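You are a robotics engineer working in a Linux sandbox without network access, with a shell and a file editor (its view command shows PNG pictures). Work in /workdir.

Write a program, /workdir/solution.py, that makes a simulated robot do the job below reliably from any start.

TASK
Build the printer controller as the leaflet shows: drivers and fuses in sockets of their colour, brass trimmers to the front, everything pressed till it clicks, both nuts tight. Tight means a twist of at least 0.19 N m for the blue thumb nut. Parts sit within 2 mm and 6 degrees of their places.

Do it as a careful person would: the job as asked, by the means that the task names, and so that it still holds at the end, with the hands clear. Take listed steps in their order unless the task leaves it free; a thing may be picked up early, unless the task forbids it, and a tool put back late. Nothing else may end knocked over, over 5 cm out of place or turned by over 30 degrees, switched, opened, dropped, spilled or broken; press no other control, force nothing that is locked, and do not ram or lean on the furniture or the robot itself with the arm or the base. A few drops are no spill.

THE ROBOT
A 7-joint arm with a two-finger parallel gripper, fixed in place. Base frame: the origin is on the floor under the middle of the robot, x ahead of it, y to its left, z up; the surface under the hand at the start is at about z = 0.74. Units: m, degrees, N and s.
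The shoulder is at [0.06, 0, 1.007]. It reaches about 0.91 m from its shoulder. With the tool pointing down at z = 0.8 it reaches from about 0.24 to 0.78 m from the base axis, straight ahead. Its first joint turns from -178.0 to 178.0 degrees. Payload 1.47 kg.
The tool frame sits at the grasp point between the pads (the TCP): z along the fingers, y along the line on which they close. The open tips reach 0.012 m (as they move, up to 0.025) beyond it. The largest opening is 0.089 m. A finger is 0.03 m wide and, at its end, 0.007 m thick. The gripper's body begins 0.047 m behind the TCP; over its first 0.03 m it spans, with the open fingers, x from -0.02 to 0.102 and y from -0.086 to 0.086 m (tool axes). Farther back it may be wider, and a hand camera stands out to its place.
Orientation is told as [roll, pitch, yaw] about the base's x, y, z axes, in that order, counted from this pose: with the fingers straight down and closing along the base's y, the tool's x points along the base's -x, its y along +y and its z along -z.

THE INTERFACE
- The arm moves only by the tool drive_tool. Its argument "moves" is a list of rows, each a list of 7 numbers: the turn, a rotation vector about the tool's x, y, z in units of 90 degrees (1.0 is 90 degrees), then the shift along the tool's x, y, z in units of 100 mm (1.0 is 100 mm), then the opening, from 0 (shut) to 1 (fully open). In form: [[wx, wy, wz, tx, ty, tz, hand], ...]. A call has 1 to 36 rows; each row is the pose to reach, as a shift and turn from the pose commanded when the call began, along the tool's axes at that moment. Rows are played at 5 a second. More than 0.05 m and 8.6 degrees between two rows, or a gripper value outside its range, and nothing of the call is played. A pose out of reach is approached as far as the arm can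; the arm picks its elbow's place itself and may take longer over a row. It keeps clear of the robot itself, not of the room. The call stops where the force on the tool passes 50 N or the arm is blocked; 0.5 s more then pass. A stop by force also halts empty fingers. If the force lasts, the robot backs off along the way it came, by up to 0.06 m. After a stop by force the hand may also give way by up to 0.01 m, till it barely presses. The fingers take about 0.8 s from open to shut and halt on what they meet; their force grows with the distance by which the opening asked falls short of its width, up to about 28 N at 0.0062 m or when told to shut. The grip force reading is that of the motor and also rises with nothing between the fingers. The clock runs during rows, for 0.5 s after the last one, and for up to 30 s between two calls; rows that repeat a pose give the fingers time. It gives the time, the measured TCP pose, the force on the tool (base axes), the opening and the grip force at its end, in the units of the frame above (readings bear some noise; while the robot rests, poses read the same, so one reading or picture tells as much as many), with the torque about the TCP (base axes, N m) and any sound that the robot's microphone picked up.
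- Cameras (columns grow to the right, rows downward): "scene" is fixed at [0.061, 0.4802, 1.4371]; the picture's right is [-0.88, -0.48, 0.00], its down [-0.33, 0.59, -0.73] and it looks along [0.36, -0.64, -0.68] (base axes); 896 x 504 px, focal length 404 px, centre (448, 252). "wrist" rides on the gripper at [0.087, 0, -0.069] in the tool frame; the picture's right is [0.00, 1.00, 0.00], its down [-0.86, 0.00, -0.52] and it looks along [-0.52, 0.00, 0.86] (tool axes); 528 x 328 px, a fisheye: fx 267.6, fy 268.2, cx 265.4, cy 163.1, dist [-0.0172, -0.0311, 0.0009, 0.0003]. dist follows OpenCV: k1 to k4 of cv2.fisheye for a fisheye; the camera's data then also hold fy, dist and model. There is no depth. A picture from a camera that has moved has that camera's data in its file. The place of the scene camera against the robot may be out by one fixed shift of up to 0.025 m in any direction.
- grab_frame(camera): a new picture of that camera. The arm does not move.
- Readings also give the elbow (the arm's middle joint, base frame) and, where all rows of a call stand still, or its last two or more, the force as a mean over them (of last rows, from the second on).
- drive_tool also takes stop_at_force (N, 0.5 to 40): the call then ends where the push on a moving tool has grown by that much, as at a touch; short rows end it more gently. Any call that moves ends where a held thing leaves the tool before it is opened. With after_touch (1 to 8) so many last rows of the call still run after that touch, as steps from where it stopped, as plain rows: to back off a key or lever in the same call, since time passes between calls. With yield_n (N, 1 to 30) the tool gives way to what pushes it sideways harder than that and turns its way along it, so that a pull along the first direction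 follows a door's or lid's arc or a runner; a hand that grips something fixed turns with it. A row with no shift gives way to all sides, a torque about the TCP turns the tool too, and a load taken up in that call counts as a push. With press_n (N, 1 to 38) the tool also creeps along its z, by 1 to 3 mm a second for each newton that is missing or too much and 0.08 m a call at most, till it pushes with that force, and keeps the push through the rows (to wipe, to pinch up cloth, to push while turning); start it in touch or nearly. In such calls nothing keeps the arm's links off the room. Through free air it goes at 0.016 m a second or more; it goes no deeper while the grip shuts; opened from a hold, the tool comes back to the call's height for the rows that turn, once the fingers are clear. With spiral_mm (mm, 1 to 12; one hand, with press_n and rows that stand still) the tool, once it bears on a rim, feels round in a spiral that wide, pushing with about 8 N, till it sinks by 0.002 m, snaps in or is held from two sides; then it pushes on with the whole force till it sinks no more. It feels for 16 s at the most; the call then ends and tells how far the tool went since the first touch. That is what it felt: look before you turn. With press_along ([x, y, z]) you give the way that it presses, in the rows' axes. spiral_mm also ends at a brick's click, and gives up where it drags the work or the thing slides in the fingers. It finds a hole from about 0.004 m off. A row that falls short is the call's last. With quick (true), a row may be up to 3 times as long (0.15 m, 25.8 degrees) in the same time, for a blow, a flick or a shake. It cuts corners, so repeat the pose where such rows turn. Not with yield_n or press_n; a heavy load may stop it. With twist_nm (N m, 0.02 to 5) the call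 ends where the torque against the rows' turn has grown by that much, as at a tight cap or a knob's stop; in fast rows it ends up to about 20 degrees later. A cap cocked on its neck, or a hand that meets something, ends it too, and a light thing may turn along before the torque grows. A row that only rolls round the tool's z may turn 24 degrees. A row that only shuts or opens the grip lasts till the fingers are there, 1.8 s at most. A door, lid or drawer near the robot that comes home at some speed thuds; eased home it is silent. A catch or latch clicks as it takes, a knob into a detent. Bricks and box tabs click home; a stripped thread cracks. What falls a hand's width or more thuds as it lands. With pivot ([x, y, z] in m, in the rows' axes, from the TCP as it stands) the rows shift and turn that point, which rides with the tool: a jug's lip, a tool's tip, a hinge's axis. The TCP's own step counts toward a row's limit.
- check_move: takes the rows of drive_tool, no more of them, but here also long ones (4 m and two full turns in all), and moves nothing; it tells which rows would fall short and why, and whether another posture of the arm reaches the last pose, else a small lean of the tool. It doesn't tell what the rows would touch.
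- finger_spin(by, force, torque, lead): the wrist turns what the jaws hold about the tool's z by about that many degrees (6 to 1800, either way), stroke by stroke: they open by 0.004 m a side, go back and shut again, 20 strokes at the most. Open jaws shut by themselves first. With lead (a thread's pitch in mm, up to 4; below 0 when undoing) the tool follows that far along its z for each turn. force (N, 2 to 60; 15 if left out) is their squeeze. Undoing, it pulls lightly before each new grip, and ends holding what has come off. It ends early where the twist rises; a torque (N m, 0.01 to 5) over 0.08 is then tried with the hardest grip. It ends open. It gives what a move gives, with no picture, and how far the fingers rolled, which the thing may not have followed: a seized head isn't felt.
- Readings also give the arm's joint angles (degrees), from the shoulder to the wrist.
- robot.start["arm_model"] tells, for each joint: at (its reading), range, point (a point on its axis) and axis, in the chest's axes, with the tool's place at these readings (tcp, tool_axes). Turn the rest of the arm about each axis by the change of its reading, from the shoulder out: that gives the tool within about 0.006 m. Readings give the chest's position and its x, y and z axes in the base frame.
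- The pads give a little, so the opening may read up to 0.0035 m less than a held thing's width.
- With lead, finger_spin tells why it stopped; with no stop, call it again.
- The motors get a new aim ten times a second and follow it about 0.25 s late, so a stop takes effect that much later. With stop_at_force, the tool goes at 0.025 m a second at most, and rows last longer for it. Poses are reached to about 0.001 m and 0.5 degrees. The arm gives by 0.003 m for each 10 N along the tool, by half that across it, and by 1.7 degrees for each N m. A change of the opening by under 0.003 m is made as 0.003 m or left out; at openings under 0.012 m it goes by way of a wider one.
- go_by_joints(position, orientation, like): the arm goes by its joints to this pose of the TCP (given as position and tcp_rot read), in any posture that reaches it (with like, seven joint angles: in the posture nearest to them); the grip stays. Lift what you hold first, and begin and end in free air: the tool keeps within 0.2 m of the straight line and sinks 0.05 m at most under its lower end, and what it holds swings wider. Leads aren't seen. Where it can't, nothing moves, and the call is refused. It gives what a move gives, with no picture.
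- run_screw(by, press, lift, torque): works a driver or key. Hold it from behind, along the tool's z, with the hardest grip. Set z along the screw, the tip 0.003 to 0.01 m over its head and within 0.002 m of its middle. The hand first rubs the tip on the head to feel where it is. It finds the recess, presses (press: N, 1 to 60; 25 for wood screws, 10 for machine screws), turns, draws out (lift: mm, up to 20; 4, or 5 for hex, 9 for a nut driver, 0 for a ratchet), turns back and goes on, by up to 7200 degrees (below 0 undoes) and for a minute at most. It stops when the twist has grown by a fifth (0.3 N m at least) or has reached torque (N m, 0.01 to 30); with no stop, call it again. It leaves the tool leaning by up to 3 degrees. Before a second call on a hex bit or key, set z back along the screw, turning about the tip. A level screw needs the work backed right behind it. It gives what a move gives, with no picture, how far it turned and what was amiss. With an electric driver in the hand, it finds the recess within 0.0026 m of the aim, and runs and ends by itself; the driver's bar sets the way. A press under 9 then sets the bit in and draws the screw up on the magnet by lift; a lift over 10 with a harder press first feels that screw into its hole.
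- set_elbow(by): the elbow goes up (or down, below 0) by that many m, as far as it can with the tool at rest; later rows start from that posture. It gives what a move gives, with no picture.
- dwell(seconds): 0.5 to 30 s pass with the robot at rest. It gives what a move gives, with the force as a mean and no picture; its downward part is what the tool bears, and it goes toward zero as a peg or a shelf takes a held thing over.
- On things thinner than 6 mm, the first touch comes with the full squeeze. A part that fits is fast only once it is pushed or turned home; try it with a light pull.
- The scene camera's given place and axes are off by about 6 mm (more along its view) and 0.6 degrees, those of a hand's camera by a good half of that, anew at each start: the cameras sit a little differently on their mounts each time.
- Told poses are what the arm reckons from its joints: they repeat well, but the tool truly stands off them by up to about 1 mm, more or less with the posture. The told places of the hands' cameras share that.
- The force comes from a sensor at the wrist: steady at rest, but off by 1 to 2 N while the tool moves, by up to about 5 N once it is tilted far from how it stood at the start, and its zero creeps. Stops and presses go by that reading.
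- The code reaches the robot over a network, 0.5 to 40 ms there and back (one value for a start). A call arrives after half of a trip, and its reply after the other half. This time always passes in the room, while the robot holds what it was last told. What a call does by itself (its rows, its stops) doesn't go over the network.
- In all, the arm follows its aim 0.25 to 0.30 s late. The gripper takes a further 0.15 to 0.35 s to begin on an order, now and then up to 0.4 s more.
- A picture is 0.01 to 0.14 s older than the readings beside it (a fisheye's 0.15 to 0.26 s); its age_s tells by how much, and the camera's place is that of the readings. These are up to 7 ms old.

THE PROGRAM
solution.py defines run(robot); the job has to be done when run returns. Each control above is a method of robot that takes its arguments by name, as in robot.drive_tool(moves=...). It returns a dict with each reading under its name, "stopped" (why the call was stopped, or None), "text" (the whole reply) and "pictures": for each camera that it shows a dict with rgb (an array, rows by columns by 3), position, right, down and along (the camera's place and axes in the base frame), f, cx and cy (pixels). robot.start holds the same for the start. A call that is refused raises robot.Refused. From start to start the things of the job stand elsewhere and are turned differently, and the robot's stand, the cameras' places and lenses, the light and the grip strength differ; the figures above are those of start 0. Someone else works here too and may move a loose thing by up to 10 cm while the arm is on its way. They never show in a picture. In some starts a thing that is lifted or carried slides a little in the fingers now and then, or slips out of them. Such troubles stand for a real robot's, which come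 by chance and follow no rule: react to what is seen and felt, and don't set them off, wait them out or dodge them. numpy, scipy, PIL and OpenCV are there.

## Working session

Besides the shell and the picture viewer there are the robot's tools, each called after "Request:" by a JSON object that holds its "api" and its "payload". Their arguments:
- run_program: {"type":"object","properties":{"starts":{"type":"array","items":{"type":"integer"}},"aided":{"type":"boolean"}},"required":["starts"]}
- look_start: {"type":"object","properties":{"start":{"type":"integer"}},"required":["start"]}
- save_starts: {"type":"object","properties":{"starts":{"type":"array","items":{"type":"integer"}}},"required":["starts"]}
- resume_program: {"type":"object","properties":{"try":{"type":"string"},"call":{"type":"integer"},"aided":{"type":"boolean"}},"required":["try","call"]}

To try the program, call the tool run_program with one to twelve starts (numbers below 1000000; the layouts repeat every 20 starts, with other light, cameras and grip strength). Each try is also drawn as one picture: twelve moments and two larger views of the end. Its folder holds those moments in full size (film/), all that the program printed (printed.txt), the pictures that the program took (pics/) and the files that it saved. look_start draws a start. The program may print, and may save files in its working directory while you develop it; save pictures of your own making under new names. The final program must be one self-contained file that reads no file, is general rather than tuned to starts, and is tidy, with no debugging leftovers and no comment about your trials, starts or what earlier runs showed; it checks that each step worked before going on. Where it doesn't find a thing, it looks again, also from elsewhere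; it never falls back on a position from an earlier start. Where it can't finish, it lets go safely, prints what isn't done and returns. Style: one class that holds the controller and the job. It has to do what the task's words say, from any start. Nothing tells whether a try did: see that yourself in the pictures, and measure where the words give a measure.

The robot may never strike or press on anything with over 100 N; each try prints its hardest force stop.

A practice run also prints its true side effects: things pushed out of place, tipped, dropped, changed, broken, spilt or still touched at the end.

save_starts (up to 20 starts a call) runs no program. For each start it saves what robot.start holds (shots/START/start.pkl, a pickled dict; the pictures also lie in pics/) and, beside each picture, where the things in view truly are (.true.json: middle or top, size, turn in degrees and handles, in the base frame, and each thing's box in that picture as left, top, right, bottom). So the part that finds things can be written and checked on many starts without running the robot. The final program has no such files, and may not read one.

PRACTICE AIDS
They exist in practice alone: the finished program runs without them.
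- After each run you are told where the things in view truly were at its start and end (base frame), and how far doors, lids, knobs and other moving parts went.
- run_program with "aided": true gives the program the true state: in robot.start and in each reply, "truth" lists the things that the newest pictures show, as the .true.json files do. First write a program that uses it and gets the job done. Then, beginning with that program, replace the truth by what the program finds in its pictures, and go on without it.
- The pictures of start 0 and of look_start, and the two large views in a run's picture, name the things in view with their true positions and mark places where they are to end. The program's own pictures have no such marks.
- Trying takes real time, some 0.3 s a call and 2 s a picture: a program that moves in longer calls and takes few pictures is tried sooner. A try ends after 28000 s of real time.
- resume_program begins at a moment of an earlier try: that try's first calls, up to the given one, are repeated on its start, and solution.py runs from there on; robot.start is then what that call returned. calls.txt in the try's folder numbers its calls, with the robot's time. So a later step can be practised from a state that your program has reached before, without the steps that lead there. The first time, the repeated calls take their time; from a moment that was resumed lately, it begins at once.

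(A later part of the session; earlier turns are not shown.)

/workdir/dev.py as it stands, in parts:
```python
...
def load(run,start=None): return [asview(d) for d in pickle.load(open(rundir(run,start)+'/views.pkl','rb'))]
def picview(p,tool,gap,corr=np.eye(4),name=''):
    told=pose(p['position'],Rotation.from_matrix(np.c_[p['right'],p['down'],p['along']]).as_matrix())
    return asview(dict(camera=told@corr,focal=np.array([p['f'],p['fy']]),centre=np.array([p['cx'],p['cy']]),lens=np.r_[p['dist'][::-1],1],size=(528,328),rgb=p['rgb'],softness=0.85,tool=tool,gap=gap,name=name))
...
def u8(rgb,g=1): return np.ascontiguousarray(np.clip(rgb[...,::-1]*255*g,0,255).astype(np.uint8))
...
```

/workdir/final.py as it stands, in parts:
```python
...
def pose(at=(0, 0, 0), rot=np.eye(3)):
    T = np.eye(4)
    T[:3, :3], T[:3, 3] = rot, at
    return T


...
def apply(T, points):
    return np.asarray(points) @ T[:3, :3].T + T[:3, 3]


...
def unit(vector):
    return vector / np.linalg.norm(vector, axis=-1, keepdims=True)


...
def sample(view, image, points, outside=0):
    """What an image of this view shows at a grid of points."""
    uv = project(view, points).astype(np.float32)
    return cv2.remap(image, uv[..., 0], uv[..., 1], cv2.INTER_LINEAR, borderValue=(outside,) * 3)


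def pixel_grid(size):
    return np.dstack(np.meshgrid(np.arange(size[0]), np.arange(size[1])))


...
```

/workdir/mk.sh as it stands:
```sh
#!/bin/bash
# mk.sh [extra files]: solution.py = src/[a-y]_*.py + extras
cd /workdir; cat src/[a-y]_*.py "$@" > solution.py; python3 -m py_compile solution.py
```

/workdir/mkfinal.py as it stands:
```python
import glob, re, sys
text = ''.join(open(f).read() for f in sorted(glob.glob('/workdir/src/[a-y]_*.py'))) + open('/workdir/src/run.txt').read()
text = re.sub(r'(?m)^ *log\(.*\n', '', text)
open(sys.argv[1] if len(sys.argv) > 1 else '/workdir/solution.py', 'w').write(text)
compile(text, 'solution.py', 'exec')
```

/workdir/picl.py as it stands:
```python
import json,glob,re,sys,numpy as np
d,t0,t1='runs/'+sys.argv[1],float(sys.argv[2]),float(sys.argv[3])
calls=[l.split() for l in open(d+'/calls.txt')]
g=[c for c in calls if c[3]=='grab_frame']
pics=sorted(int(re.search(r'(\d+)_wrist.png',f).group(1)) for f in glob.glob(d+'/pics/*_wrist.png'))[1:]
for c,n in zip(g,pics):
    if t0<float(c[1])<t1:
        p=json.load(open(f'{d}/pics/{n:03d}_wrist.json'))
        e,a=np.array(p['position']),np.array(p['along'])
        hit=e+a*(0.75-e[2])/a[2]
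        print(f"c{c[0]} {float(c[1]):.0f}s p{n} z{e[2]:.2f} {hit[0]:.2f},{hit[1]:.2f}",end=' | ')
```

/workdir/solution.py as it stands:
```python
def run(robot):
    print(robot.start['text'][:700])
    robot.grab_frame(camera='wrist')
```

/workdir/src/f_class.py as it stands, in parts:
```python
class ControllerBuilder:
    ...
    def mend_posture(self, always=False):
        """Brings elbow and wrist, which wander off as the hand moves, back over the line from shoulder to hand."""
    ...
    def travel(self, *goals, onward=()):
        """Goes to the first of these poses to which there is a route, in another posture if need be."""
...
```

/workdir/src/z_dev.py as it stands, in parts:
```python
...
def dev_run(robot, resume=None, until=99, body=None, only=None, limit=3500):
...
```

```bash
cd /workdir; grep "checkpoint 0 " runs/053_start222/log.txt; cat > x4.py <<'E'
import json
def body(b):
    for n in (2516, 2522, 2539, 2552, 2557, 2425, 2431, 2436, 2446, 2528, 2157, 2163, 2168):
        p = json.load(open(f'/workdir/runs/054_start262/pics/{n}_wrist.json'))
        T = pose(p['position'], Rotation.from_matrix(np.c_[p['right'], p['down'], p['along']]).as_matrix()) @ inv(b.told_mount)
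        try:
            b.mend_posture(); b.travel(T); print(n, 'ok')
        except Trouble as t: print(n, t)
    b.mend_posture(always=True)
def run(robot): dev_run(robot, resume=('053_start222', 0), body=body)
E
./mk.sh src/z_dev.py x4.py
```

```text
# ==== checkpoint 0 call 229 real 301 sim 148
```

Request:
{"api": "resume_program", "payload": {"try": "053_start222", "call": 229}}

```text
start 222: the program ran to its end; ended at 375 s after 42 calls; force stops 0; side effects: none; picture: runs/058_start222/film.png
truly, at the start (base frame, m): controller cover middle [0.521, 0.096, 0.756], turned -88.0 degrees; controller board middle [0.264, 0.191, 0.757], turned -87.0 degrees; red stepper driver middle [0.268, -0.095, 0.746], turned -101.0 degrees; green stepper driver middle [0.287, 0.053, 0.746], turned -151.0 degrees; purple stepper driver middle [0.229, -0.164, 0.746], turned -80.0 degrees; white stepper driver middle [0.24, -0.009, 0.746], turned -69.0 degrees; blue stepper driver middle [0.309, -0.054, 0.746], turned -90.0 degrees; small heat sink middle [0.307, -0.123, 0.746], turned -179.0 degrees; small heat sink middle [0.528, -0.163, 0.746], turned -62.0 degrees; small heat sink middle [0.345, 0.09, 0.746], turned -159.0 degrees; small heat sink middle [0.284, -0.187, 0.746], turned 84.0 degrees; small heat sink middle [0.461, 0.054, 0.746], turned -14.0 degrees; radio module middle [0.487, -0.121, 0.747], turned -45.0 degrees; red fuse middle [0.425, 0.28, 0.755], turned -90.0 degrees; yellow fuse middle [0.381, 0.28, 0.755], turned -90.0 degrees; green terminal block middle [0.585, 0.237, 0.745], turned 173.0 degrees
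truly, at the end (base frame, m): controller cover middle [0.521, 0.096, 0.756], turned -88.0 degrees; controller board middle [0.264, 0.191, 0.757], turned -87.0 degrees; red stepper driver middle [0.268, -0.095, 0.746], turned -101.0 degrees; green stepper driver middle [0.287, 0.053, 0.746], turned -151.0 degrees; purple stepper driver middle [0.229, -0.164, 0.746], turned -80.0 degrees; white stepper driver middle [0.24, -0.009, 0.746], turned -69.0 degrees; blue stepper driver middle [0.309, -0.054, 0.746], turned -90.0 degrees; small heat sink middle [0.307, -0.123, 0.746], turned -179.0 degrees; small heat sink middle [0.528, -0.163, 0.746], turned -62.0 degrees; small heat sink middle [0.345, 0.09, 0.746], turned -159.0 degrees; small heat sink middle [0.284, -0.187, 0.746], turned 84.0 degrees; small heat sink middle [0.354, -0.168, 0.746], turned 60.0 degrees; radio module middle [0.487, -0.121, 0.747], turned -45.0 degrees; red fuse middle [0.425, 0.28, 0.755], turned -90.0 degrees; yellow fuse middle [0.381, 0.28, 0.755], turned -90.0 degrees; green terminal block middle [0.585, 0.237, 0.745], turned 173.0 degrees
2516 ok
2522 ok
2539 ok
2552 ok
2557 ok
2425 ok
2431 ok
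2436 ok
2446 ok
2528 ok
2157 ok
2163 ok
2168 ok
```

```bash
cd /workdir; python3 mkfinal.py; python3 lint.py solution.py; awk 'length>120' solution.py; cp solution.py final_v3.py; md5sum solution.py
```

```text
unused top ['run']
unused fields ['then']
f42281ecdc7cee125fe449c9b1d47387  solution.py
```

Request:
{"api": "run_program", "payload": {"starts": [261,265,266,268,270,272,275,276,282,279,273,287]}}

```text
start 261: the program ran to its end; ended at 2536 s after 1636 calls; force stops 0; side effects: none; picture: runs/059_start261/film.png
truly, at the start (base frame, m): controller cover middle [0.527, 0.458, 0.756], turned -48.0 degrees; controller board middle [0.282, 0.339, 0.757], turned -43.0 degrees; red stepper driver middle [0.515, 0.199, 0.746], turned -43.0 degrees; green stepper driver middle [0.377, 0.233, 0.746], turned -25.0 degrees; purple stepper driver middle [0.586, 0.139, 0.746], turned -41.0 degrees; white stepper driver middle [0.475, 0.121, 0.746], turned 132.0 degrees; blue stepper driver middle [0.434, 0.172, 0.746], turned -36.0 degrees; small heat sink middle [0.379, 0.327, 0.746], turned -15.0 degrees; small heat sink middle [0.383, 0.162, 0.746], turned 161.0 degrees; small heat sink middle [0.495, 0.403, 0.746], turned -130.0 degrees; small heat sink middle [0.614, 0.313, 0.746], turned -126.0 degrees; small heat sink middle [0.545, 0.15, 0.746], turned -127.0 degrees; radio module middle [0.577, 0.203, 0.747], turned 64.0 degrees; red fuse middle [0.315, 0.499, 0.755], turned -45.0 degrees; yellow fuse middle [0.284, 0.467, 0.755], turned -45.0 degrees; green terminal block middle [0.392, 0.497, 0.745], turned -90.0 degrees
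truly, at the end (base frame, m): controller cover middle [0.458, 0.351, 0.788], turned -45.0 degrees; controller board middle [0.458, 0.352, 0.756], turned -45.0 degrees; cover fan middle [0.458, 0.351, 0.793], turned 45.0 degrees; blue thumb nut middle [0.381, 0.429, 0.794], turned -122.0 degrees; blue thumb nut middle [0.535, 0.275, 0.794], turned 10.0 degrees; cover rest middle [0.527, 0.458, 0.746], turned -48.0 degrees; bed glue tube middle [0.635, 0.055, 0.782], turned -45.0 degrees; circuit board rest middle [0.282, 0.339, 0.746], turned -44.0 degrees; white tray middle [0.766, 0.129, 0.751], turned -45.0 degrees; leaflet middle [0.692, 0.543, 0.873], turned -38.0 degrees
heat sink: it is no longer where it was
fan: it is no longer where it was
The controller is built.

start 265: the program ran to its end; ended at 2756 s after 1718 calls; force stops 0; side effects: none; picture: runs/059_start265/film.png
truly, at the start (base frame, m): controller cover middle [0.594, 0.098, 0.756], turned -93.0 degrees; controller board middle [0.318, 0.197, 0.757], turned -91.0 degrees; red stepper driver middle [0.382, -0.07, 0.746], turned -68.0 degrees; green stepper driver middle [0.381, 0.087, 0.746], turned -152.0 degrees; purple stepper driver middle [0.311, -0.199, 0.746], turned -117.0 degrees; white stepper driver middle [0.297, 0.029, 0.746], turned -70.0 degrees; blue stepper driver middle [0.398, 0.022, 0.746], turned -121.0 degrees; small heat sink middle [0.417, 0.084, 0.746], turned -98.0 degrees; small heat sink middle [0.403, -0.026, 0.746], turned -39.0 degrees; small heat sink middle [0.52, -0.064, 0.746], turned -18.0 degrees; small heat sink middle [0.468, -0.115, 0.746], turned -120.0 degrees; small heat sink middle [0.531, 0.156, 0.746], turned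 -159.0 degrees; radio module middle [0.528, 0.003, 0.747], turned -2.0 degrees; red fuse middle [0.475, 0.28, 0.755], turned -90.0 degrees; yellow fuse middle [0.431, 0.28, 0.755], turned -90.0 degrees; green terminal block middle [0.526, 0.216, 0.745], turned 109.0 degrees
truly, at the end (base frame, m): controller cover middle [0.472, 0.076, 0.788], turned 90.0 degrees; controller board middle [0.473, 0.075, 0.756], turned -90.0 degrees; red stepper driver middle [0.487, 0.143, 0.761], turned -90.0 degrees; purple stepper driver middle [0.487, 0.075, 0.761], turned -90.0 degrees; radio module middle [0.455, 0.075, 0.761], turned 90.0 degrees; cover fan middle [0.472, 0.076, 0.793], turned 0.0 degrees; blue thumb nut middle [0.473, -0.033, 0.794], turned 179.0 degrees; blue thumb nut middle [0.473, 0.184, 0.794], turned 74.0 degrees; cover rest middle [0.594, 0.098, 0.746], turned -93.0 degrees; bed glue tube middle [0.388, -0.26, 0.782], turned -90.0 degrees; sensor case middle [0.316, -0.26, 0.764], turned -90.0 degrees; white tray middle [0.533, -0.3, 0.751], turned -90.0 degrees; circuit board rest middle [0.318, 0.197, 0.746], turned -91.0 degrees; leaflet middle [0.785, 0.036, 0.873], turned -84.0 degrees; rod oil bottle middle [0.388, -0.34, 0.784], turned -90.0 degrees; grease pot middle [0.316, -0.34, 0.765], turned -90.0 degrees
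terminal block: it is no longer where it was
The controller is built.

start 266: the program ran to its end; ended at 2426 s after 1521 calls; force stops 0; side effects: none; picture: runs/059_start266/film.png
truly, at the start (base frame, m): controller cover middle [0.448, 0.515, 0.756], turned -48.0 degrees; controller board middle [0.193, 0.436, 0.757], turned -47.0 degrees; red stepper driver middle [0.418, 0.229, 0.746], turned -16.0 degrees; green stepper driver middle [0.281, 0.276, 0.746], turned 147.0 degrees; purple stepper driver middle [0.514, 0.222, 0.746], turned -51.0 degrees; white stepper driver middle [0.348, 0.298, 0.746], turned -25.0 degrees; blue stepper driver middle [0.342, 0.223, 0.746], turned -53.0 degrees; small heat sink middle [0.414, 0.125, 0.746], turned 83.0 degrees; small heat sink middle [0.56, 0.368, 0.746], turned -117.0 degrees; small heat sink middle [0.223, 0.322, 0.746], turned 128.0 degrees; small heat sink middle [0.402, 0.476, 0.746], turned 34.0 degrees; small heat sink middle [0.394, 0.295, 0.746], turned -132.0 degrees; radio module middle [0.24, 0.493, 0.747], turned -134.0 degrees; red fuse middle [0.235, 0.59, 0.745], turned 97.0 degrees; yellow fuse middle [0.206, 0.562, 0.745], turned 7.0 degrees; green terminal block middle [0.397, 0.748, 0.745], turned 67.0 degrees
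truly, at the end (base frame, m): controller cover middle [0.387, 0.422, 0.788], turned 135.0 degrees; controller board middle [0.387, 0.423, 0.756], turned -45.0 degrees; cover fan middle [0.387, 0.422, 0.793], turned 135.0 degrees; blue thumb nut middle [0.311, 0.5, 0.794], turned 50.0 degrees; blue thumb nut middle [0.464, 0.346, 0.794], turned -30.0 degrees; cover rest middle [0.448, 0.514, 0.746], turned -48.0 degrees; bed glue tube middle [0.564, 0.126, 0.782], turned -45.0 degrees; sensor case middle [0.513, 0.075, 0.764], turned -45.0 degrees; leaflet middle [0.621, 0.608, 0.873], turned -54.0 degrees; white tray middle [0.695, 0.2, 0.751], turned -45.0 degrees; circuit board rest middle [0.193, 0.436, 0.746], turned -47.0 degrees; rod oil bottle middle [0.621, 0.069, 0.784], turned -45.0 degrees; grease pot middle [0.57, 0.018, 0.765], turned -45.0 degrees
thumb nut: it is no longer where it was
The controller is built.

start 268: the program ran to its end; ended at 2698 s after 1633 calls; force stops 0; side effects: none; picture: runs/059_start268/film.png
truly, at the start (base frame, m): controller cover middle [0.339, 0.548, 0.756], turned -48.0 degrees; controller board middle [0.087, 0.453, 0.757], turned -48.0 degrees; red stepper driver middle [0.362, 0.25, 0.746], turned -29.0 degrees; green stepper driver middle [0.263, 0.326, 0.746], turned -58.0 degrees; purple stepper driver middle [0.344, 0.285, 0.746], turned -63.0 degrees; white stepper driver middle [0.179, 0.334, 0.746], turned -73.0 degrees; blue stepper driver middle [0.262, 0.255, 0.746], turned -18.0 degrees; small heat sink middle [0.084, 0.374, 0.746], turned 37.0 degrees; small heat sink middle [0.191, 0.596, 0.746], turned -16.0 degrees; small heat sink middle [0.233, 0.44, 0.746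], turned -127.0 degrees; small heat sink middle [0.164, 0.559, 0.746], turned 99.0 degrees; small heat sink middle [0.395, 0.187, 0.746], turned 78.0 degrees; radio module middle [0.324, 0.316, 0.747], turned -144.0 degrees; red fuse middle [0.138, 0.605, 0.755], turned -45.0 degrees; yellow fuse middle [0.107, 0.573, 0.755], turned -45.0 degrees; green terminal block middle [0.218, 0.392, 0.745], turned 63.0 degrees
truly, at the end (base frame, m): controller cover middle [0.281, 0.457, 0.788], turned 135.0 degrees; controller board middle [0.281, 0.458, 0.756], turned -45.0 degrees; radio module middle [0.269, 0.446, 0.761], turned 135.0 degrees; cover fan middle [0.281, 0.457, 0.793], turned -135.0 degrees; blue thumb nut middle [0.205, 0.535, 0.794], turned -99.0 degrees; blue thumb nut middle [0.358, 0.381, 0.794], turned -127.0 degrees; cover rest middle [0.339, 0.548, 0.746], turned -48.0 degrees; bed glue tube middle [0.458, 0.161, 0.782], turned -45.0 degrees; leaflet middle [0.518, 0.611, 0.873], turned -44.0 degrees; sensor case middle [0.407, 0.11, 0.764], turned -45.0 degrees; white tray middle [0.589, 0.235, 0.751], turned -45.0 degrees; circuit board rest middle [0.087, 0.453, 0.746], turned -48.0 degrees; rod oil bottle middle [0.515, 0.105, 0.784], turned -45.0 degrees; grease pot middle [0.464, 0.054, 0.765], turned -45.0 degrees
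green driver: it is no longer where it was
yellow fuse: it is no longer where it was
The controller is built.

start 270: the program ran to its end; ended at 2494 s after 1527 calls; force stops 0; side effects: none; picture: runs/059_start270/film.png
truly, at the start (base frame, m): controller cover middle [0.325, 0.587, 0.756], turned -50.0 degrees; controller board middle [0.108, 0.474, 0.757], turned -38.0 degrees; red stepper driver middle [0.286, 0.307, 0.746], turned -10.0 degrees; green stepper driver middle [0.212, 0.392, 0.746], turned -18.0 degrees; purple stepper driver middle [0.281, 0.203, 0.746], turned -14.0 degrees; white stepper driver middle [0.187, 0.3, 0.746], turned -7.0 degrees; blue stepper driver middle [0.332, 0.228, 0.746], turned -16.0 degrees; small heat sink middle [0.262, 0.361, 0.746], turned 112.0 degrees; small heat sink middle [0.47, 0.428, 0.746], turned -179.0 degrees; small heat sink middle [0.304, 0.254, 0.746], turned 19.0 degrees; small heat sink middle [0.303, 0.383, 0.746], turned 77.0 degrees; small heat sink middle [0.493, 0.381, 0.746], turned 141.0 degrees; radio module middle [0.515, 0.437, 0.747], turned 47.0 degrees; red fuse middle [0.138, 0.605, 0.755], turned -45.0 degrees; yellow fuse middle [0.107, 0.573, 0.755], turned -45.0 degrees; green terminal block middle [0.203, 0.707, 0.745], turned 149.0 degrees
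truly, at the end (base frame, m): controller cover middle [0.281, 0.457, 0.788], turned 135.0 degrees; controller board middle [0.281, 0.458, 0.756], turned -45.0 degrees; radio module middle [0.269, 0.446, 0.761], turned 135.0 degrees; cover fan middle [0.281, 0.457, 0.793], turned -45.0 degrees; blue thumb nut middle [0.358, 0.381, 0.794], turned 168.0 degrees; blue thumb nut middle [0.205, 0.535, 0.794], turned 18.0 degrees; cover rest middle [0.325, 0.587, 0.746], turned -50.0 degrees; bed glue tube middle [0.458, 0.161, 0.782], turned -45.0 degrees; leaflet middle [0.521, 0.627, 0.873], turned -48.0 degrees; circuit board rest middle [0.108, 0.474, 0.746], turned -38.0 degrees; sensor case middle [0.407, 0.11, 0.764], turned -45.0 degrees; white tray middle [0.589, 0.235, 0.751], turned -45.0 degrees; rod oil bottle middle [0.515, 0.105, 0.784], turned -45.0 degrees; grease pot middle [0.464, 0.054, 0.765], turned -45.0 degrees
purple driver: it is no longer where it was
The controller is built.

start 272: the program ran to its end; ended at 2459 s after 1521 calls; force stops 0; side effects: none; picture: runs/059_start272/film.png
truly, at the start (base frame, m): controller cover middle [0.396, 0.54, 0.756], turned -42.0 degrees; controller board middle [0.239, 0.415, 0.757], turned -47.0 degrees; red stepper driver middle [0.375, 0.188, 0.746], turned -44.0 degrees; green stepper driver middle [0.21, 0.334, 0.746], turned -60.0 degrees; purple stepper driver middle [0.44, 0.17, 0.746], turned -72.0 degrees; white stepper driver middle [0.379, 0.27, 0.746], turned -8.0 degrees; blue stepper driver middle [0.454, 0.25, 0.746], turned -22.0 degrees; small heat sink middle [0.136, 0.395, 0.746], turned -22.0 degrees; small heat sink middle [0.347, 0.292, 0.746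], turned 60.0 degrees; small heat sink middle [0.363, 0.355, 0.746], turned 66.0 degrees; small heat sink middle [0.506, 0.302, 0.746], turned -76.0 degrees; small heat sink middle [0.413, 0.303, 0.746], turned 53.0 degrees; radio module middle [0.523, 0.185, 0.747], turned -166.0 degrees; red fuse middle [0.244, 0.569, 0.755], turned -45.0 degrees; yellow fuse middle [0.213, 0.538, 0.755], turned -45.0 degrees; green terminal block middle [0.369, 0.735, 0.745], turned 84.0 degrees
truly, at the end (base frame, m): controller cover middle [0.387, 0.422, 0.788], turned 135.0 degrees; controller board middle [0.387, 0.423, 0.756], turned -45.0 degrees; purple stepper driver middle [0.398, 0.433, 0.761], turned -46.0 degrees; white stepper driver middle [0.422, 0.409, 0.761], turned -45.0 degrees; blue stepper driver middle [0.446, 0.385, 0.761], turned -45.0 degrees; cover fan middle [0.387, 0.422, 0.793], turned 45.0 degrees; blue thumb nut middle [0.464, 0.346, 0.794], turned 96.0 degrees; blue thumb nut middle [0.311, 0.5, 0.794], turned -103.0 degrees; cover rest middle [0.396, 0.54, 0.746], turned -42.0 degrees; bed glue tube middle [0.564, 0.126, 0.782], turned -45.0 degrees; circuit board rest middle [0.239, 0.415, 0.746], turned -47.0 degrees; sensor case middle [0.513, 0.075, 0.764], turned -45.0 degrees; leaflet middle [0.651, 0.588, 0.873], turned -44.0 degrees; white tray middle [0.695, 0.2, 0.751], turned -45.0 degrees; rod oil bottle middle [0.621, 0.069, 0.784], turned -45.0 degrees; grease pot middle [0.57, 0.018, 0.765], turned -45.0 degrees
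white driver: it is no longer where it was
The controller is built.

start 275: the program ran to its end; ended at 2339 s after 1414 calls; force stops 0; side effects: none; picture: runs/059_start275/film.png
truly, at the start (base frame, m): controller cover middle [0.418, 0.581, 0.756], turned -43.0 degrees; controller board middle [0.181, 0.461, 0.757], turned -39.0 degrees; red stepper driver middle [0.434, 0.255, 0.746], turned 3.0 degrees; green stepper driver middle [0.31, 0.4, 0.746], turned -62.0 degrees; purple stepper driver middle [0.433, 0.192, 0.746], turned -23.0 degrees; white stepper driver middle [0.288, 0.361, 0.746], turned -56.0 degrees; blue stepper driver middle [0.399, 0.216, 0.746], turned -76.0 degrees; small heat sink middle [0.432, 0.102, 0.746], turned -37.0 degrees; small heat sink middle [0.089, 0.451, 0.746], turned 75.0 degrees; small heat sink middle [0.447, 0.157, 0.746], turned -56.0 degrees; small heat sink middle [0.5, 0.394, 0.746], turned -178.0 degrees; small heat sink middle [0.541, 0.342, 0.746], turned 160.0 degrees; radio module middle [0.564, 0.456, 0.747], turned 177.0 degrees; red fuse middle [0.209, 0.605, 0.755], turned -45.0 degrees; yellow fuse middle [0.177, 0.573, 0.755], turned -45.0 degrees; green terminal block middle [0.415, 0.457, 0.745], turned 81.0 degrees
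truly, at the end (base frame, m): controller cover middle [0.352, 0.457, 0.788], turned 135.0 degrees; controller board middle [0.352, 0.458, 0.756], turned -45.0 degrees; cover fan middle [0.352, 0.457, 0.793], turned -135.0 degrees; blue thumb nut middle [0.429, 0.381, 0.794], turned -12.0 degrees; blue thumb nut middle [0.275, 0.535, 0.794], turned 122.0 degrees; cover rest middle [0.418, 0.581, 0.746], turned -43.0 degrees; bed glue tube middle [0.529, 0.161, 0.782], turned -45.0 degrees; circuit board rest middle [0.181, 0.461, 0.746], turned -39.0 degrees; sensor case middle [0.478, 0.11, 0.764], turned -45.0 degrees; white tray middle [0.66, 0.235, 0.751], turned -45.0 degrees; leaflet middle [0.622, 0.644, 0.873], turned -52.0 degrees; rod oil bottle middle [0.585, 0.105, 0.784], turned -45.0 degrees; grease pot middle [0.535, 0.054, 0.765], turned -45.0 degrees
The controller is built.

start 276: the program ran to its end; ended at 2190 s after 1316 calls; force stops 0; side effects: none; picture: runs/059_start276/film.png
truly, at the start (base frame, m): controller cover middle [0.624, 0.029, 0.756], turned -84.0 degrees; controller board middle [0.327, 0.158, 0.757], turned -101.0 degrees; red stepper driver middle [0.362, -0.223, 0.746], turned -97.0 degrees; green stepper driver middle [0.405, 0.085, 0.746], turned -83.0 degrees; purple stepper driver middle [0.312, -0.144, 0.746], turned -49.0 degrees; white stepper driver middle [0.311, -0.038, 0.746], turned -78.0 degrees; blue stepper driver middle [0.288, 0.016, 0.746], turned -85.0 degrees; small heat sink middle [0.316, -0.226, 0.746], turned 156.0 degrees; small heat sink middle [0.511, 0.186, 0.746], turned -20.0 degrees; small heat sink middle [0.266, -0.197, 0.746], turned 121.0 degrees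; small heat sink middle [0.558, -0.103, 0.746], turned 108.0 degrees; small heat sink middle [0.543, -0.2, 0.746], turned 96.0 degrees; radio module middle [0.394, -0.086, 0.747], turned -162.0 degrees; red fuse middle [0.475, 0.23, 0.755], turned -90.0 degrees; yellow fuse middle [0.431, 0.23, 0.755], turned -90.0 degrees; green terminal block middle [0.607, 0.177, 0.745], turned -163.0 degrees
truly, at the end (base frame, m): controller cover middle [0.472, 0.025, 0.788], turned 90.0 degrees; controller board middle [0.473, 0.025, 0.756], turned -90.0 degrees; radio module middle [0.455, 0.025, 0.761], turned 90.0 degrees; red fuse middle [0.455, 0.063, 0.763], turned -90.0 degrees; yellow fuse middle [0.455, -0.012, 0.763], turned 90.0 degrees; green terminal block middle [0.455, -0.049, 0.764], turned -90.0 degrees; green terminal block middle [0.455, 0.099, 0.764], turned 90.0 degrees; cover fan middle [0.472, 0.025, 0.793], turned 0.0 degrees; blue thumb nut middle [0.473, -0.084, 0.794], turned -144.0 degrees; blue thumb nut middle [0.473, 0.134, 0.794], turned 79.0 degrees; cover rest middle [0.624, 0.029, 0.746], turned -84.0 degrees; bed glue tube middle [0.388, -0.31, 0.782], turned -90.0 degrees; sensor case middle [0.316, -0.31, 0.764], turned -90.0 degrees; white tray middle [0.533, -0.35, 0.751], turned -90.0 degrees; circuit board rest middle [0.327, 0.158, 0.746], turned -101.0 degrees; leaflet middle [0.791, -0.002, 0.873], turned -91.0 degrees
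The controller is built.

start 282: the program ran to its end; ended at 2457 s after 1482 calls; force stops 0; side effects: none; picture: runs/059_start282/film.png
truly, at the start (base frame, m): controller cover middle [0.521, 0.096, 0.756], turned -88.0 degrees; controller board middle [0.264, 0.191, 0.757], turned -87.0 degrees; red stepper driver middle [0.268, -0.095, 0.746], turned -101.0 degrees; green stepper driver middle [0.287, 0.053, 0.746], turned -151.0 degrees; purple stepper driver middle [0.229, -0.164, 0.746], turned -80.0 degrees; white stepper driver middle [0.24, -0.009, 0.746], turned -69.0 degrees; blue stepper driver middle [0.309, -0.054, 0.746], turned -90.0 degrees; small heat sink middle [0.307, -0.123, 0.746], turned -179.0 degrees; small heat sink middle [0.528, -0.163, 0.746], turned -62.0 degrees; small heat sink middle [0.345, 0.09, 0.746], turned -159.0 degrees; small heat sink middle [0.284, -0.187, 0.746], turned 84.0 degrees; small heat sink middle [0.461, 0.054, 0.746], turned -14.0 degrees; radio module middle [0.487, -0.121, 0.747], turned -45.0 degrees; red fuse middle [0.425, 0.28, 0.755], turned -90.0 degrees; yellow fuse middle [0.381, 0.28, 0.755], turned -90.0 degrees; green terminal block middle [0.585, 0.237, 0.745], turned 173.0 degrees
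truly, at the end (base frame, m): controller cover middle [0.422, 0.075, 0.788], turned 90.0 degrees; controller board middle [0.423, 0.075, 0.756], turned -90.0 degrees; red stepper driver middle [0.437, 0.143, 0.761], turned -90.0 degrees; green stepper driver middle [0.437, 0.109, 0.761], turned -91.0 degrees; purple stepper driver middle [0.437, 0.075, 0.761], turned -90.0 degrees; white stepper driver middle [0.437, 0.041, 0.761], turned -90.0 degrees; radio module middle [0.405, 0.075, 0.761], turned -90.0 degrees; cover fan middle [0.422, 0.075, 0.793], turned 90.0 degrees; blue thumb nut middle [0.423, -0.033, 0.794], turned -100.0 degrees; blue thumb nut middle [0.423, 0.184, 0.794], turned 171.0 degrees; cover rest middle [0.521, 0.096, 0.746], turned -88.0 degrees; bed glue tube middle [0.338, -0.26, 0.782], turned -90.0 degrees; sensor case middle [0.266, -0.26, 0.764], turned -90.0 degrees; white tray middle [0.483, -0.3, 0.751], turned -90.0 degrees; circuit board rest middle [0.264, 0.191, 0.746], turned -87.0 degrees; leaflet middle [0.742, 0.025, 0.873], turned -87.0 degrees
The controller is built.

start 279: the program ran to its end; ended at 2680 s after 1706 calls; force stops 0; side effects: none; picture: runs/059_start279/film.png
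truly, at the start (base frame, m): controller cover middle [0.394, 0.503, 0.756], turned -47.0 degrees; controller board middle [0.209, 0.348, 0.757], turned -40.0 degrees; red stepper driver middle [0.476, 0.096, 0.746], turned -44.0 degrees; green stepper driver middle [0.382, 0.241, 0.746], turned -23.0 degrees; purple stepper driver middle [0.391, 0.108, 0.746], turned -48.0 degrees; white stepper driver middle [0.345, 0.18, 0.746], turned -51.0 degrees; blue stepper driver middle [0.456, 0.159, 0.746], turned -73.0 degrees; small heat sink middle [0.526, 0.397, 0.746], turned -30.0 degrees; small heat sink middle [0.299, 0.198, 0.746], turned -49.0 degrees; small heat sink middle [0.397, 0.163, 0.746], turned 180.0 degrees; small heat sink middle [0.402, 0.037, 0.746], turned 114.0 degrees; small heat sink middle [0.604, 0.236, 0.746], turned -173.0 degrees; radio module middle [0.269, 0.39, 0.747], turned -98.0 degrees; red fuse middle [0.267, 0.487, 0.745], turned -61.0 degrees; yellow fuse middle [0.213, 0.467, 0.755], turned -45.0 degrees; green terminal block middle [0.119, 0.33, 0.745], turned 166.0 degrees
truly, at the end (base frame, m): controller cover middle [0.387, 0.352, 0.788], turned 135.0 degrees; controller board middle [0.387, 0.352, 0.756], turned -45.0 degrees; red stepper driver middle [0.35, 0.41, 0.761], turned -45.0 degrees; green stepper driver middle [0.374, 0.386, 0.761], turned -45.0 degrees; purple stepper driver middle [0.398, 0.362, 0.761], turned -45.0 degrees; white stepper driver middle [0.422, 0.338, 0.761], turned -45.0 degrees; blue stepper driver middle [0.446, 0.314, 0.761], turned -45.0 degrees; cover fan middle [0.387, 0.352, 0.793], turned -135.0 degrees; blue thumb nut middle [0.311, 0.429, 0.794], turned 54.0 degrees;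 blue thumb nut middle [0.464, 0.275, 0.794], turned -166.0 degrees; bed glue tube middle [0.564, 0.055, 0.782], turned -45.0 degrees; cover rest middle [0.394, 0.503, 0.746], turned -47.0 degrees; leaflet middle [0.625, 0.507, 0.873], turned -41.0 degrees; circuit board rest middle [0.209, 0.348, 0.746], turned -40.0 degrees; sensor case middle [0.513, 0.004, 0.764], turned -45.0 degrees; white tray middle [0.695, 0.129, 0.751], turned -45.0 degrees
green driver: it is no longer where it was
red fuse: it is no longer where it was
red fuse: it is no longer where it was
The controller is built.

start 273: the program ran to its end; ended at 2796 s after 1750 calls; force stops 0; side effects: none; picture: runs/059_start273/film.png
truly, at the start (base frame, m): controller cover middle [0.557, 0.046, 0.756], turned -94.0 degrees; controller board middle [0.325, 0.064, 0.757], turned -88.0 degrees; red stepper driver middle [0.326, -0.09, 0.746], turned -123.0 degrees; green stepper driver middle [0.31, -0.135, 0.746], turned 65.0 degrees; purple stepper driver middle [0.316, -0.322, 0.746], turned -97.0 degrees; white stepper driver middle [0.251, -0.044, 0.746], turned -93.0 degrees; blue stepper driver middle [0.269, -0.141, 0.746], turned -88.0 degrees; small heat sink middle [0.235, -0.262, 0.746], turned -14.0 degrees; small heat sink middle [0.303, -0.231, 0.746], turned 85.0 degrees; small heat sink middle [0.504, -0.273, 0.746], turned 90.0 degrees; small heat sink middle [0.25, -0.2, 0.746], turned -81.0 degrees; small heat sink middle [0.268, -0.081, 0.746], turned 48.0 degrees; radio module middle [0.594, -0.204, 0.747], turned -19.0 degrees; red fuse middle [0.535, 0.197, 0.743], turned 127.0 degrees; yellow fuse middle [0.244, 0.16, 0.743], turned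 37.0 degrees; green terminal block middle [0.248, 0.062, 0.745], turned -107.0 degrees
truly, at the end (base frame, m): controller cover middle [0.424, -0.025, 0.788], turned -90.0 degrees; controller board middle [0.423, -0.025, 0.756], turned -90.0 degrees; red stepper driver middle [0.437, 0.043, 0.761], turned -89.0 degrees; green stepper driver middle [0.437, 0.009, 0.761], turned -90.0 degrees; purple stepper driver middle [0.437, -0.025, 0.761], turned -90.0 degrees; white stepper driver middle [0.438, -0.059, 0.761], turned -90.0 degrees; blue stepper driver middle [0.438, -0.093, 0.761], turned -90.0 degrees; radio module middle [0.405, -0.025, 0.761], turned 90.0 degrees; cover fan middle [0.424, -0.025, 0.793], turned -180.0 degrees; blue thumb nut middle [0.423, -0.133, 0.794], turned -100.0 degrees; blue thumb nut middle [0.423, 0.084, 0.794], turned -166.0 degrees; circuit board rest middle [0.325, 0.064, 0.746], turned -88.0 degrees; bed glue tube middle [0.338, -0.36, 0.782], turned -90.0 degrees; cover rest middle [0.557, 0.046, 0.746], turned -94.0 degrees; sensor case middle [0.266, -0.36, 0.764], turned -90.0 degrees; white tray middle [0.483, -0.4, 0.751], turned -90.0 degrees
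heat sink: it is no longer where it was
red fuse: the grip missed it
The controller is built.

start 287: the program ran to its end; ended at 2200 s after 1349 calls; force stops 0; side effects: none; picture: runs/059_start287/film.png
truly, at the start (base frame, m): controller cover middle [0.479, 0.505, 0.756], turned -42.0 degrees; controller board middle [0.204, 0.373, 0.757], turned -41.0 degrees; red stepper driver middle [0.453, 0.172, 0.746], turned -80.0 degrees; green stepper driver middle [0.308, 0.292, 0.746], turned -29.0 degrees; purple stepper driver middle [0.414, 0.149, 0.746], turned -42.0 degrees; white stepper driver middle [0.365, 0.207, 0.746], turned -165.0 degrees; blue stepper driver middle [0.53, 0.197, 0.746], turned -74.0 degrees; small heat sink middle [0.422, 0.2, 0.746], turned 147.0 degrees; small heat sink middle [0.529, 0.256, 0.746], turned -10.0 degrees; small heat sink middle [0.271, 0.399, 0.746], turned -129.0 degrees; small heat sink middle [0.407, 0.317, 0.746], turned 7.0 degrees; small heat sink middle [0.542, 0.12, 0.746], turned 46.0 degrees; radio module middle [0.551, 0.35, 0.747], turned -128.0 degrees; red fuse middle [0.279, 0.534, 0.755], turned -45.0 degrees; yellow fuse middle [0.238, 0.528, 0.745], turned 123.0 degrees; green terminal block middle [0.315, 0.594, 0.745], turned 30.0 degrees
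truly, at the end (base frame, m): controller cover middle [0.422, 0.387, 0.788], turned 135.0 degrees; controller board middle [0.423, 0.387, 0.756], turned -45.0 degrees; radio module middle [0.41, 0.375, 0.761], turned 135.0 degrees; yellow fuse middle [0.437, 0.348, 0.763], turned 135.0 degrees; green terminal block middle [0.358, 0.427, 0.764], turned -45.0 degrees; green terminal block middle [0.462, 0.322, 0.764], turned 135.0 degrees; cover fan middle [0.422, 0.387, 0.793], turned 135.0 degrees; blue thumb nut middle [0.5, 0.311, 0.794], turned 41.0 degrees; blue thumb nut middle [0.346, 0.464, 0.794], turned -170.0 degrees; cover rest middle [0.479, 0.505, 0.746], turned -42.0 degrees; bed glue tube middle [0.6, 0.091, 0.782], turned -45.0 degrees; sensor case middle [0.549, 0.04, 0.764], turned -45.0 degrees; white tray middle [0.73, 0.165, 0.751], turned -45.0 degrees; leaflet middle [0.702, 0.552, 0.873], turned -57.0 degrees; circuit board rest middle [0.204, 0.373, 0.746], turned -41.0 degrees; rod oil bottle middle [0.656, 0.034, 0.784], turned -45.0 degrees
The controller is built.
```

```bash
cd /workdir; python3 picl.py 059_start276 1750 2200; echo; python3 picl.py 059_start287 1750 2200
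```

```text
c1225 1756s p1290 z0.86 0.41,-0.12 | c1233 1770s p1298 z0.90 0.40,0.03 | c1248 1796s p1314 z0.89 0.64,-0.21 | c1254 1806s p1320 z0.89 0.67,-0.19 | c1259 1810s p1325 z0.86 0.63,-0.21 | c1270 1828s p1336 z0.91 0.53,0.13 | c1283 1999s p1350 z0.89 0.50,-0.19 | c1289 2007s p1357 z0.89 0.47,-0.20 | c1294 2013s p1362 z0.86 0.49,-0.18 | c1304 2027s p1372 z0.90 0.53,-0.08 | 
c1254 1760s p1321 z0.90 0.46,0.43 | c1273 1789s p1340 z0.89 0.63,0.35 | c1278 1795s p1345 z0.87 0.66,0.34 | c1283 1800s p1350 z0.86 0.63,0.37 | c1295 1817s p1362 z0.91 0.38,0.50 | c1312 1994s p1381 z0.89 0.58,0.38 | c1317 2000s p1386 z0.87 0.59,0.40 | c1323 2010s p1392 z0.86 0.59,0.40 | c1335 2027s p1404 z0.91 0.54,0.35 | 
```

View /workdir/runs/059_start276/film.png

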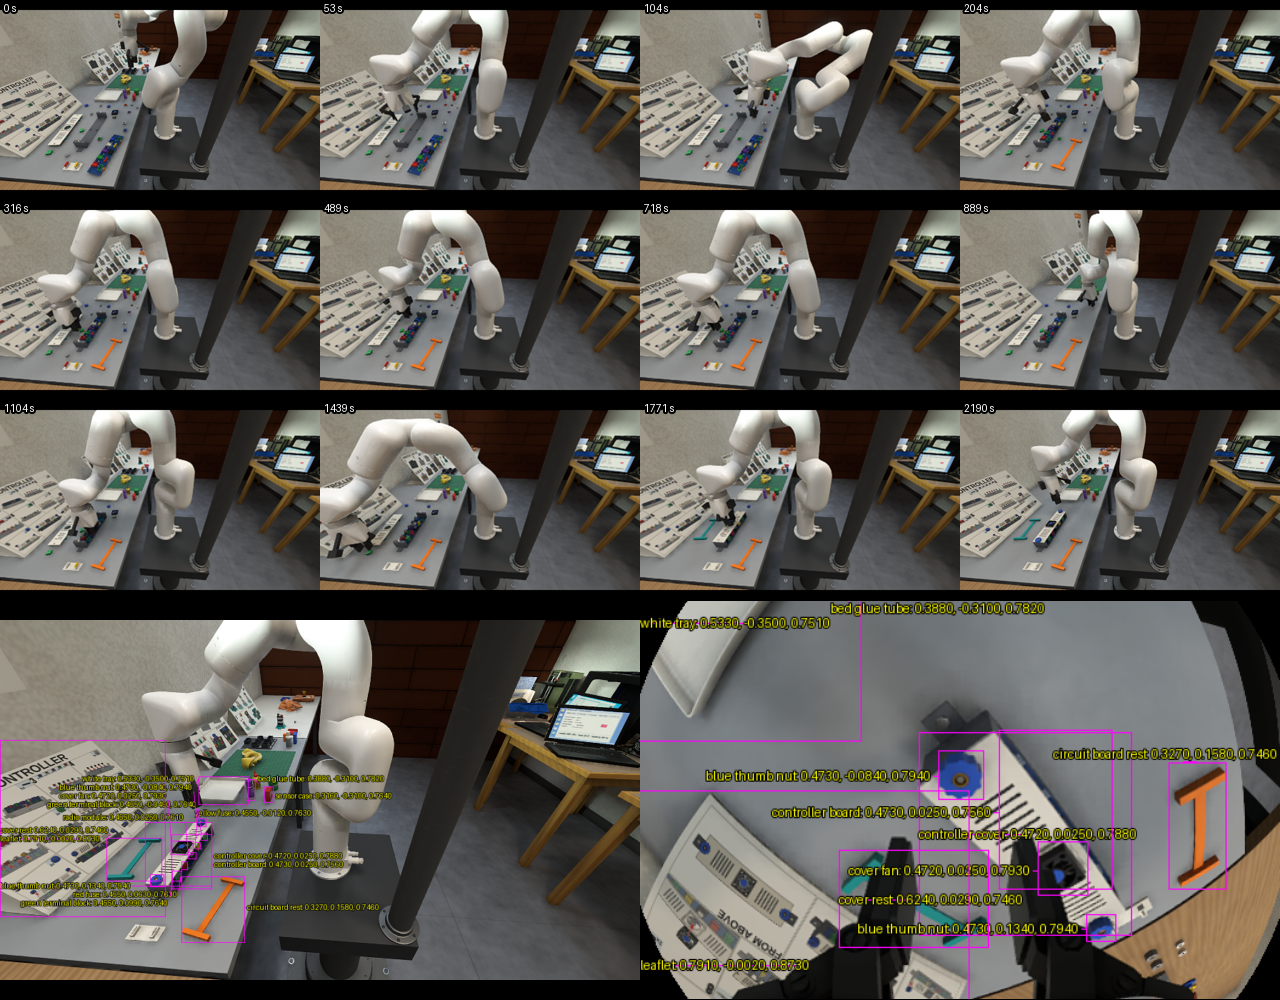

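```bash
cd /workdir; cat > proof.py <<'E'
from dev import *
import re
from PIL import Image
ims=[]
for d in sorted(glob.glob(f'runs/{sys.argv[1]}_start*')):
    ns=sorted(int(re.search(r'(\d+)_wrist.png',f).group(1)) for f in glob.glob(d+'/pics/*_wrist.png'))
    P={n:json.load(open(f'{d}/pics/{n:03d}_wrist.json')) for n in ns}
    def cam(n): p=P[n]; return pose(p['position'],Rotation.from_matrix(np.c_[p['right'],p['down'],p['along']]).as_matrix())
    # portraits: five pictures whose sight lines meet at the base; the last such set follows the cover
    def target(n): return apply(cam(n),unit(np.array([0,-0.1,1]))*0.2)
    sets=[i for i in range(len(ns)-4) if np.ptp([target(n) for n in ns[i:i+5]],axis=0).max()<0.012]
    i=sets[-1]; c=np.mean([target(n) for n in ns[i:i+5]],axis=0)
    back=-unit((cam(ns[i+2])[:3,2])*(1,1,0)); right=np.cross(back,Z)
    row=[]
    cands=ns[i-4:i-1]
    def view(n):
        p=dict(P[n]); p['rgb']=np.array(Image.open(f'{d}/pics/{n:03d}_wrist.png').convert('RGB'))
        return picview(p,cam(n)@inv(pose((0.0867,0,-0.0697),Rotation.from_euler('xyz',[-31.14,0,90],degrees=True).as_matrix())),0.0888)
    g=pixel_grid((380,130)); pts=c+(g[...,:1]-190)*0.00065*right+(65-g[...,1:])*0.00065*back; pts[...,2]=0.764
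    for n in [*cands[:2],ns[i],ns[i+4]]:
        v=view(n); im=sample(v,v.rgb,pts); im=u8(im,0.9/max(np.percentile(im,97),0.2))
        cv2.putText(im,f'{d[-3:]} {n}',(2,12),0,0.4,(0,255,255)); row.append(im)
    ims.append(np.hstack(row))
cv2.imwrite('v/a.png',np.vstack(ims))
E
python3 proof.py 059
```

```text
Traceback (most recent call last):
  File "/workdir/proof.py", line 12, in <module>
    i=sets[-1]; c=np.mean([target(n) for n in ns[i:i+5]],axis=0)
      ~~~~^^^^
IndexError: list index out of range
```

View /workdir/v/a.png

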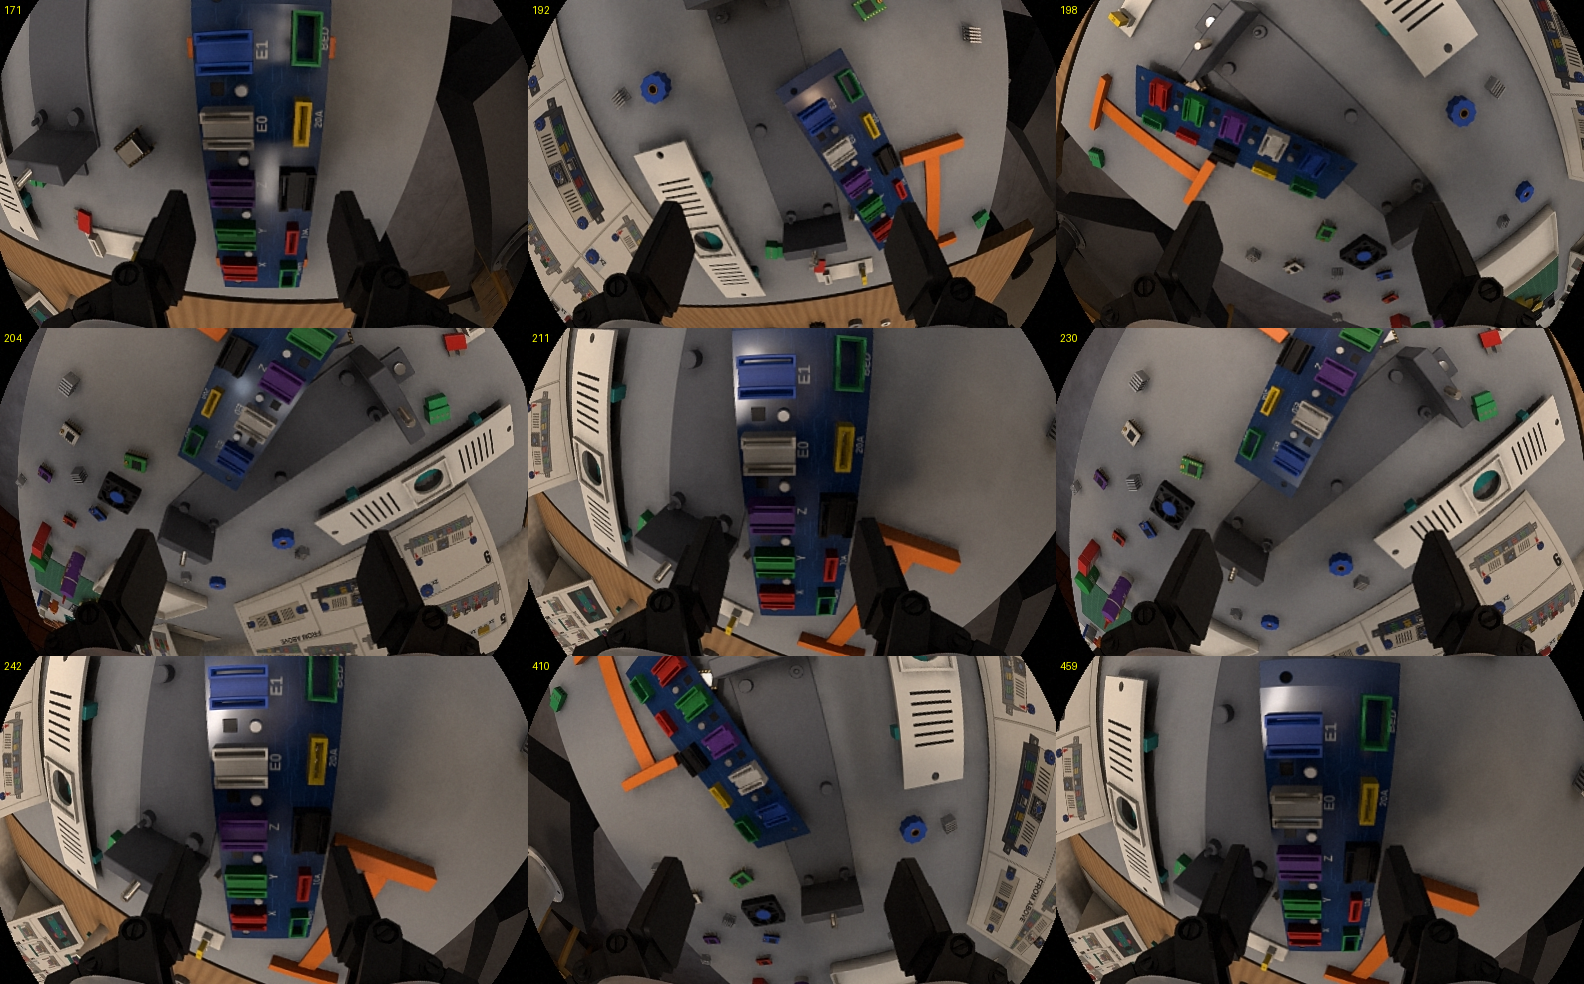

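```bash
cd /workdir; sed -i 's/max()<0.012/max()<0.022/' proof.py; python3 proof.py 059 && echo done
```

```text
done
```

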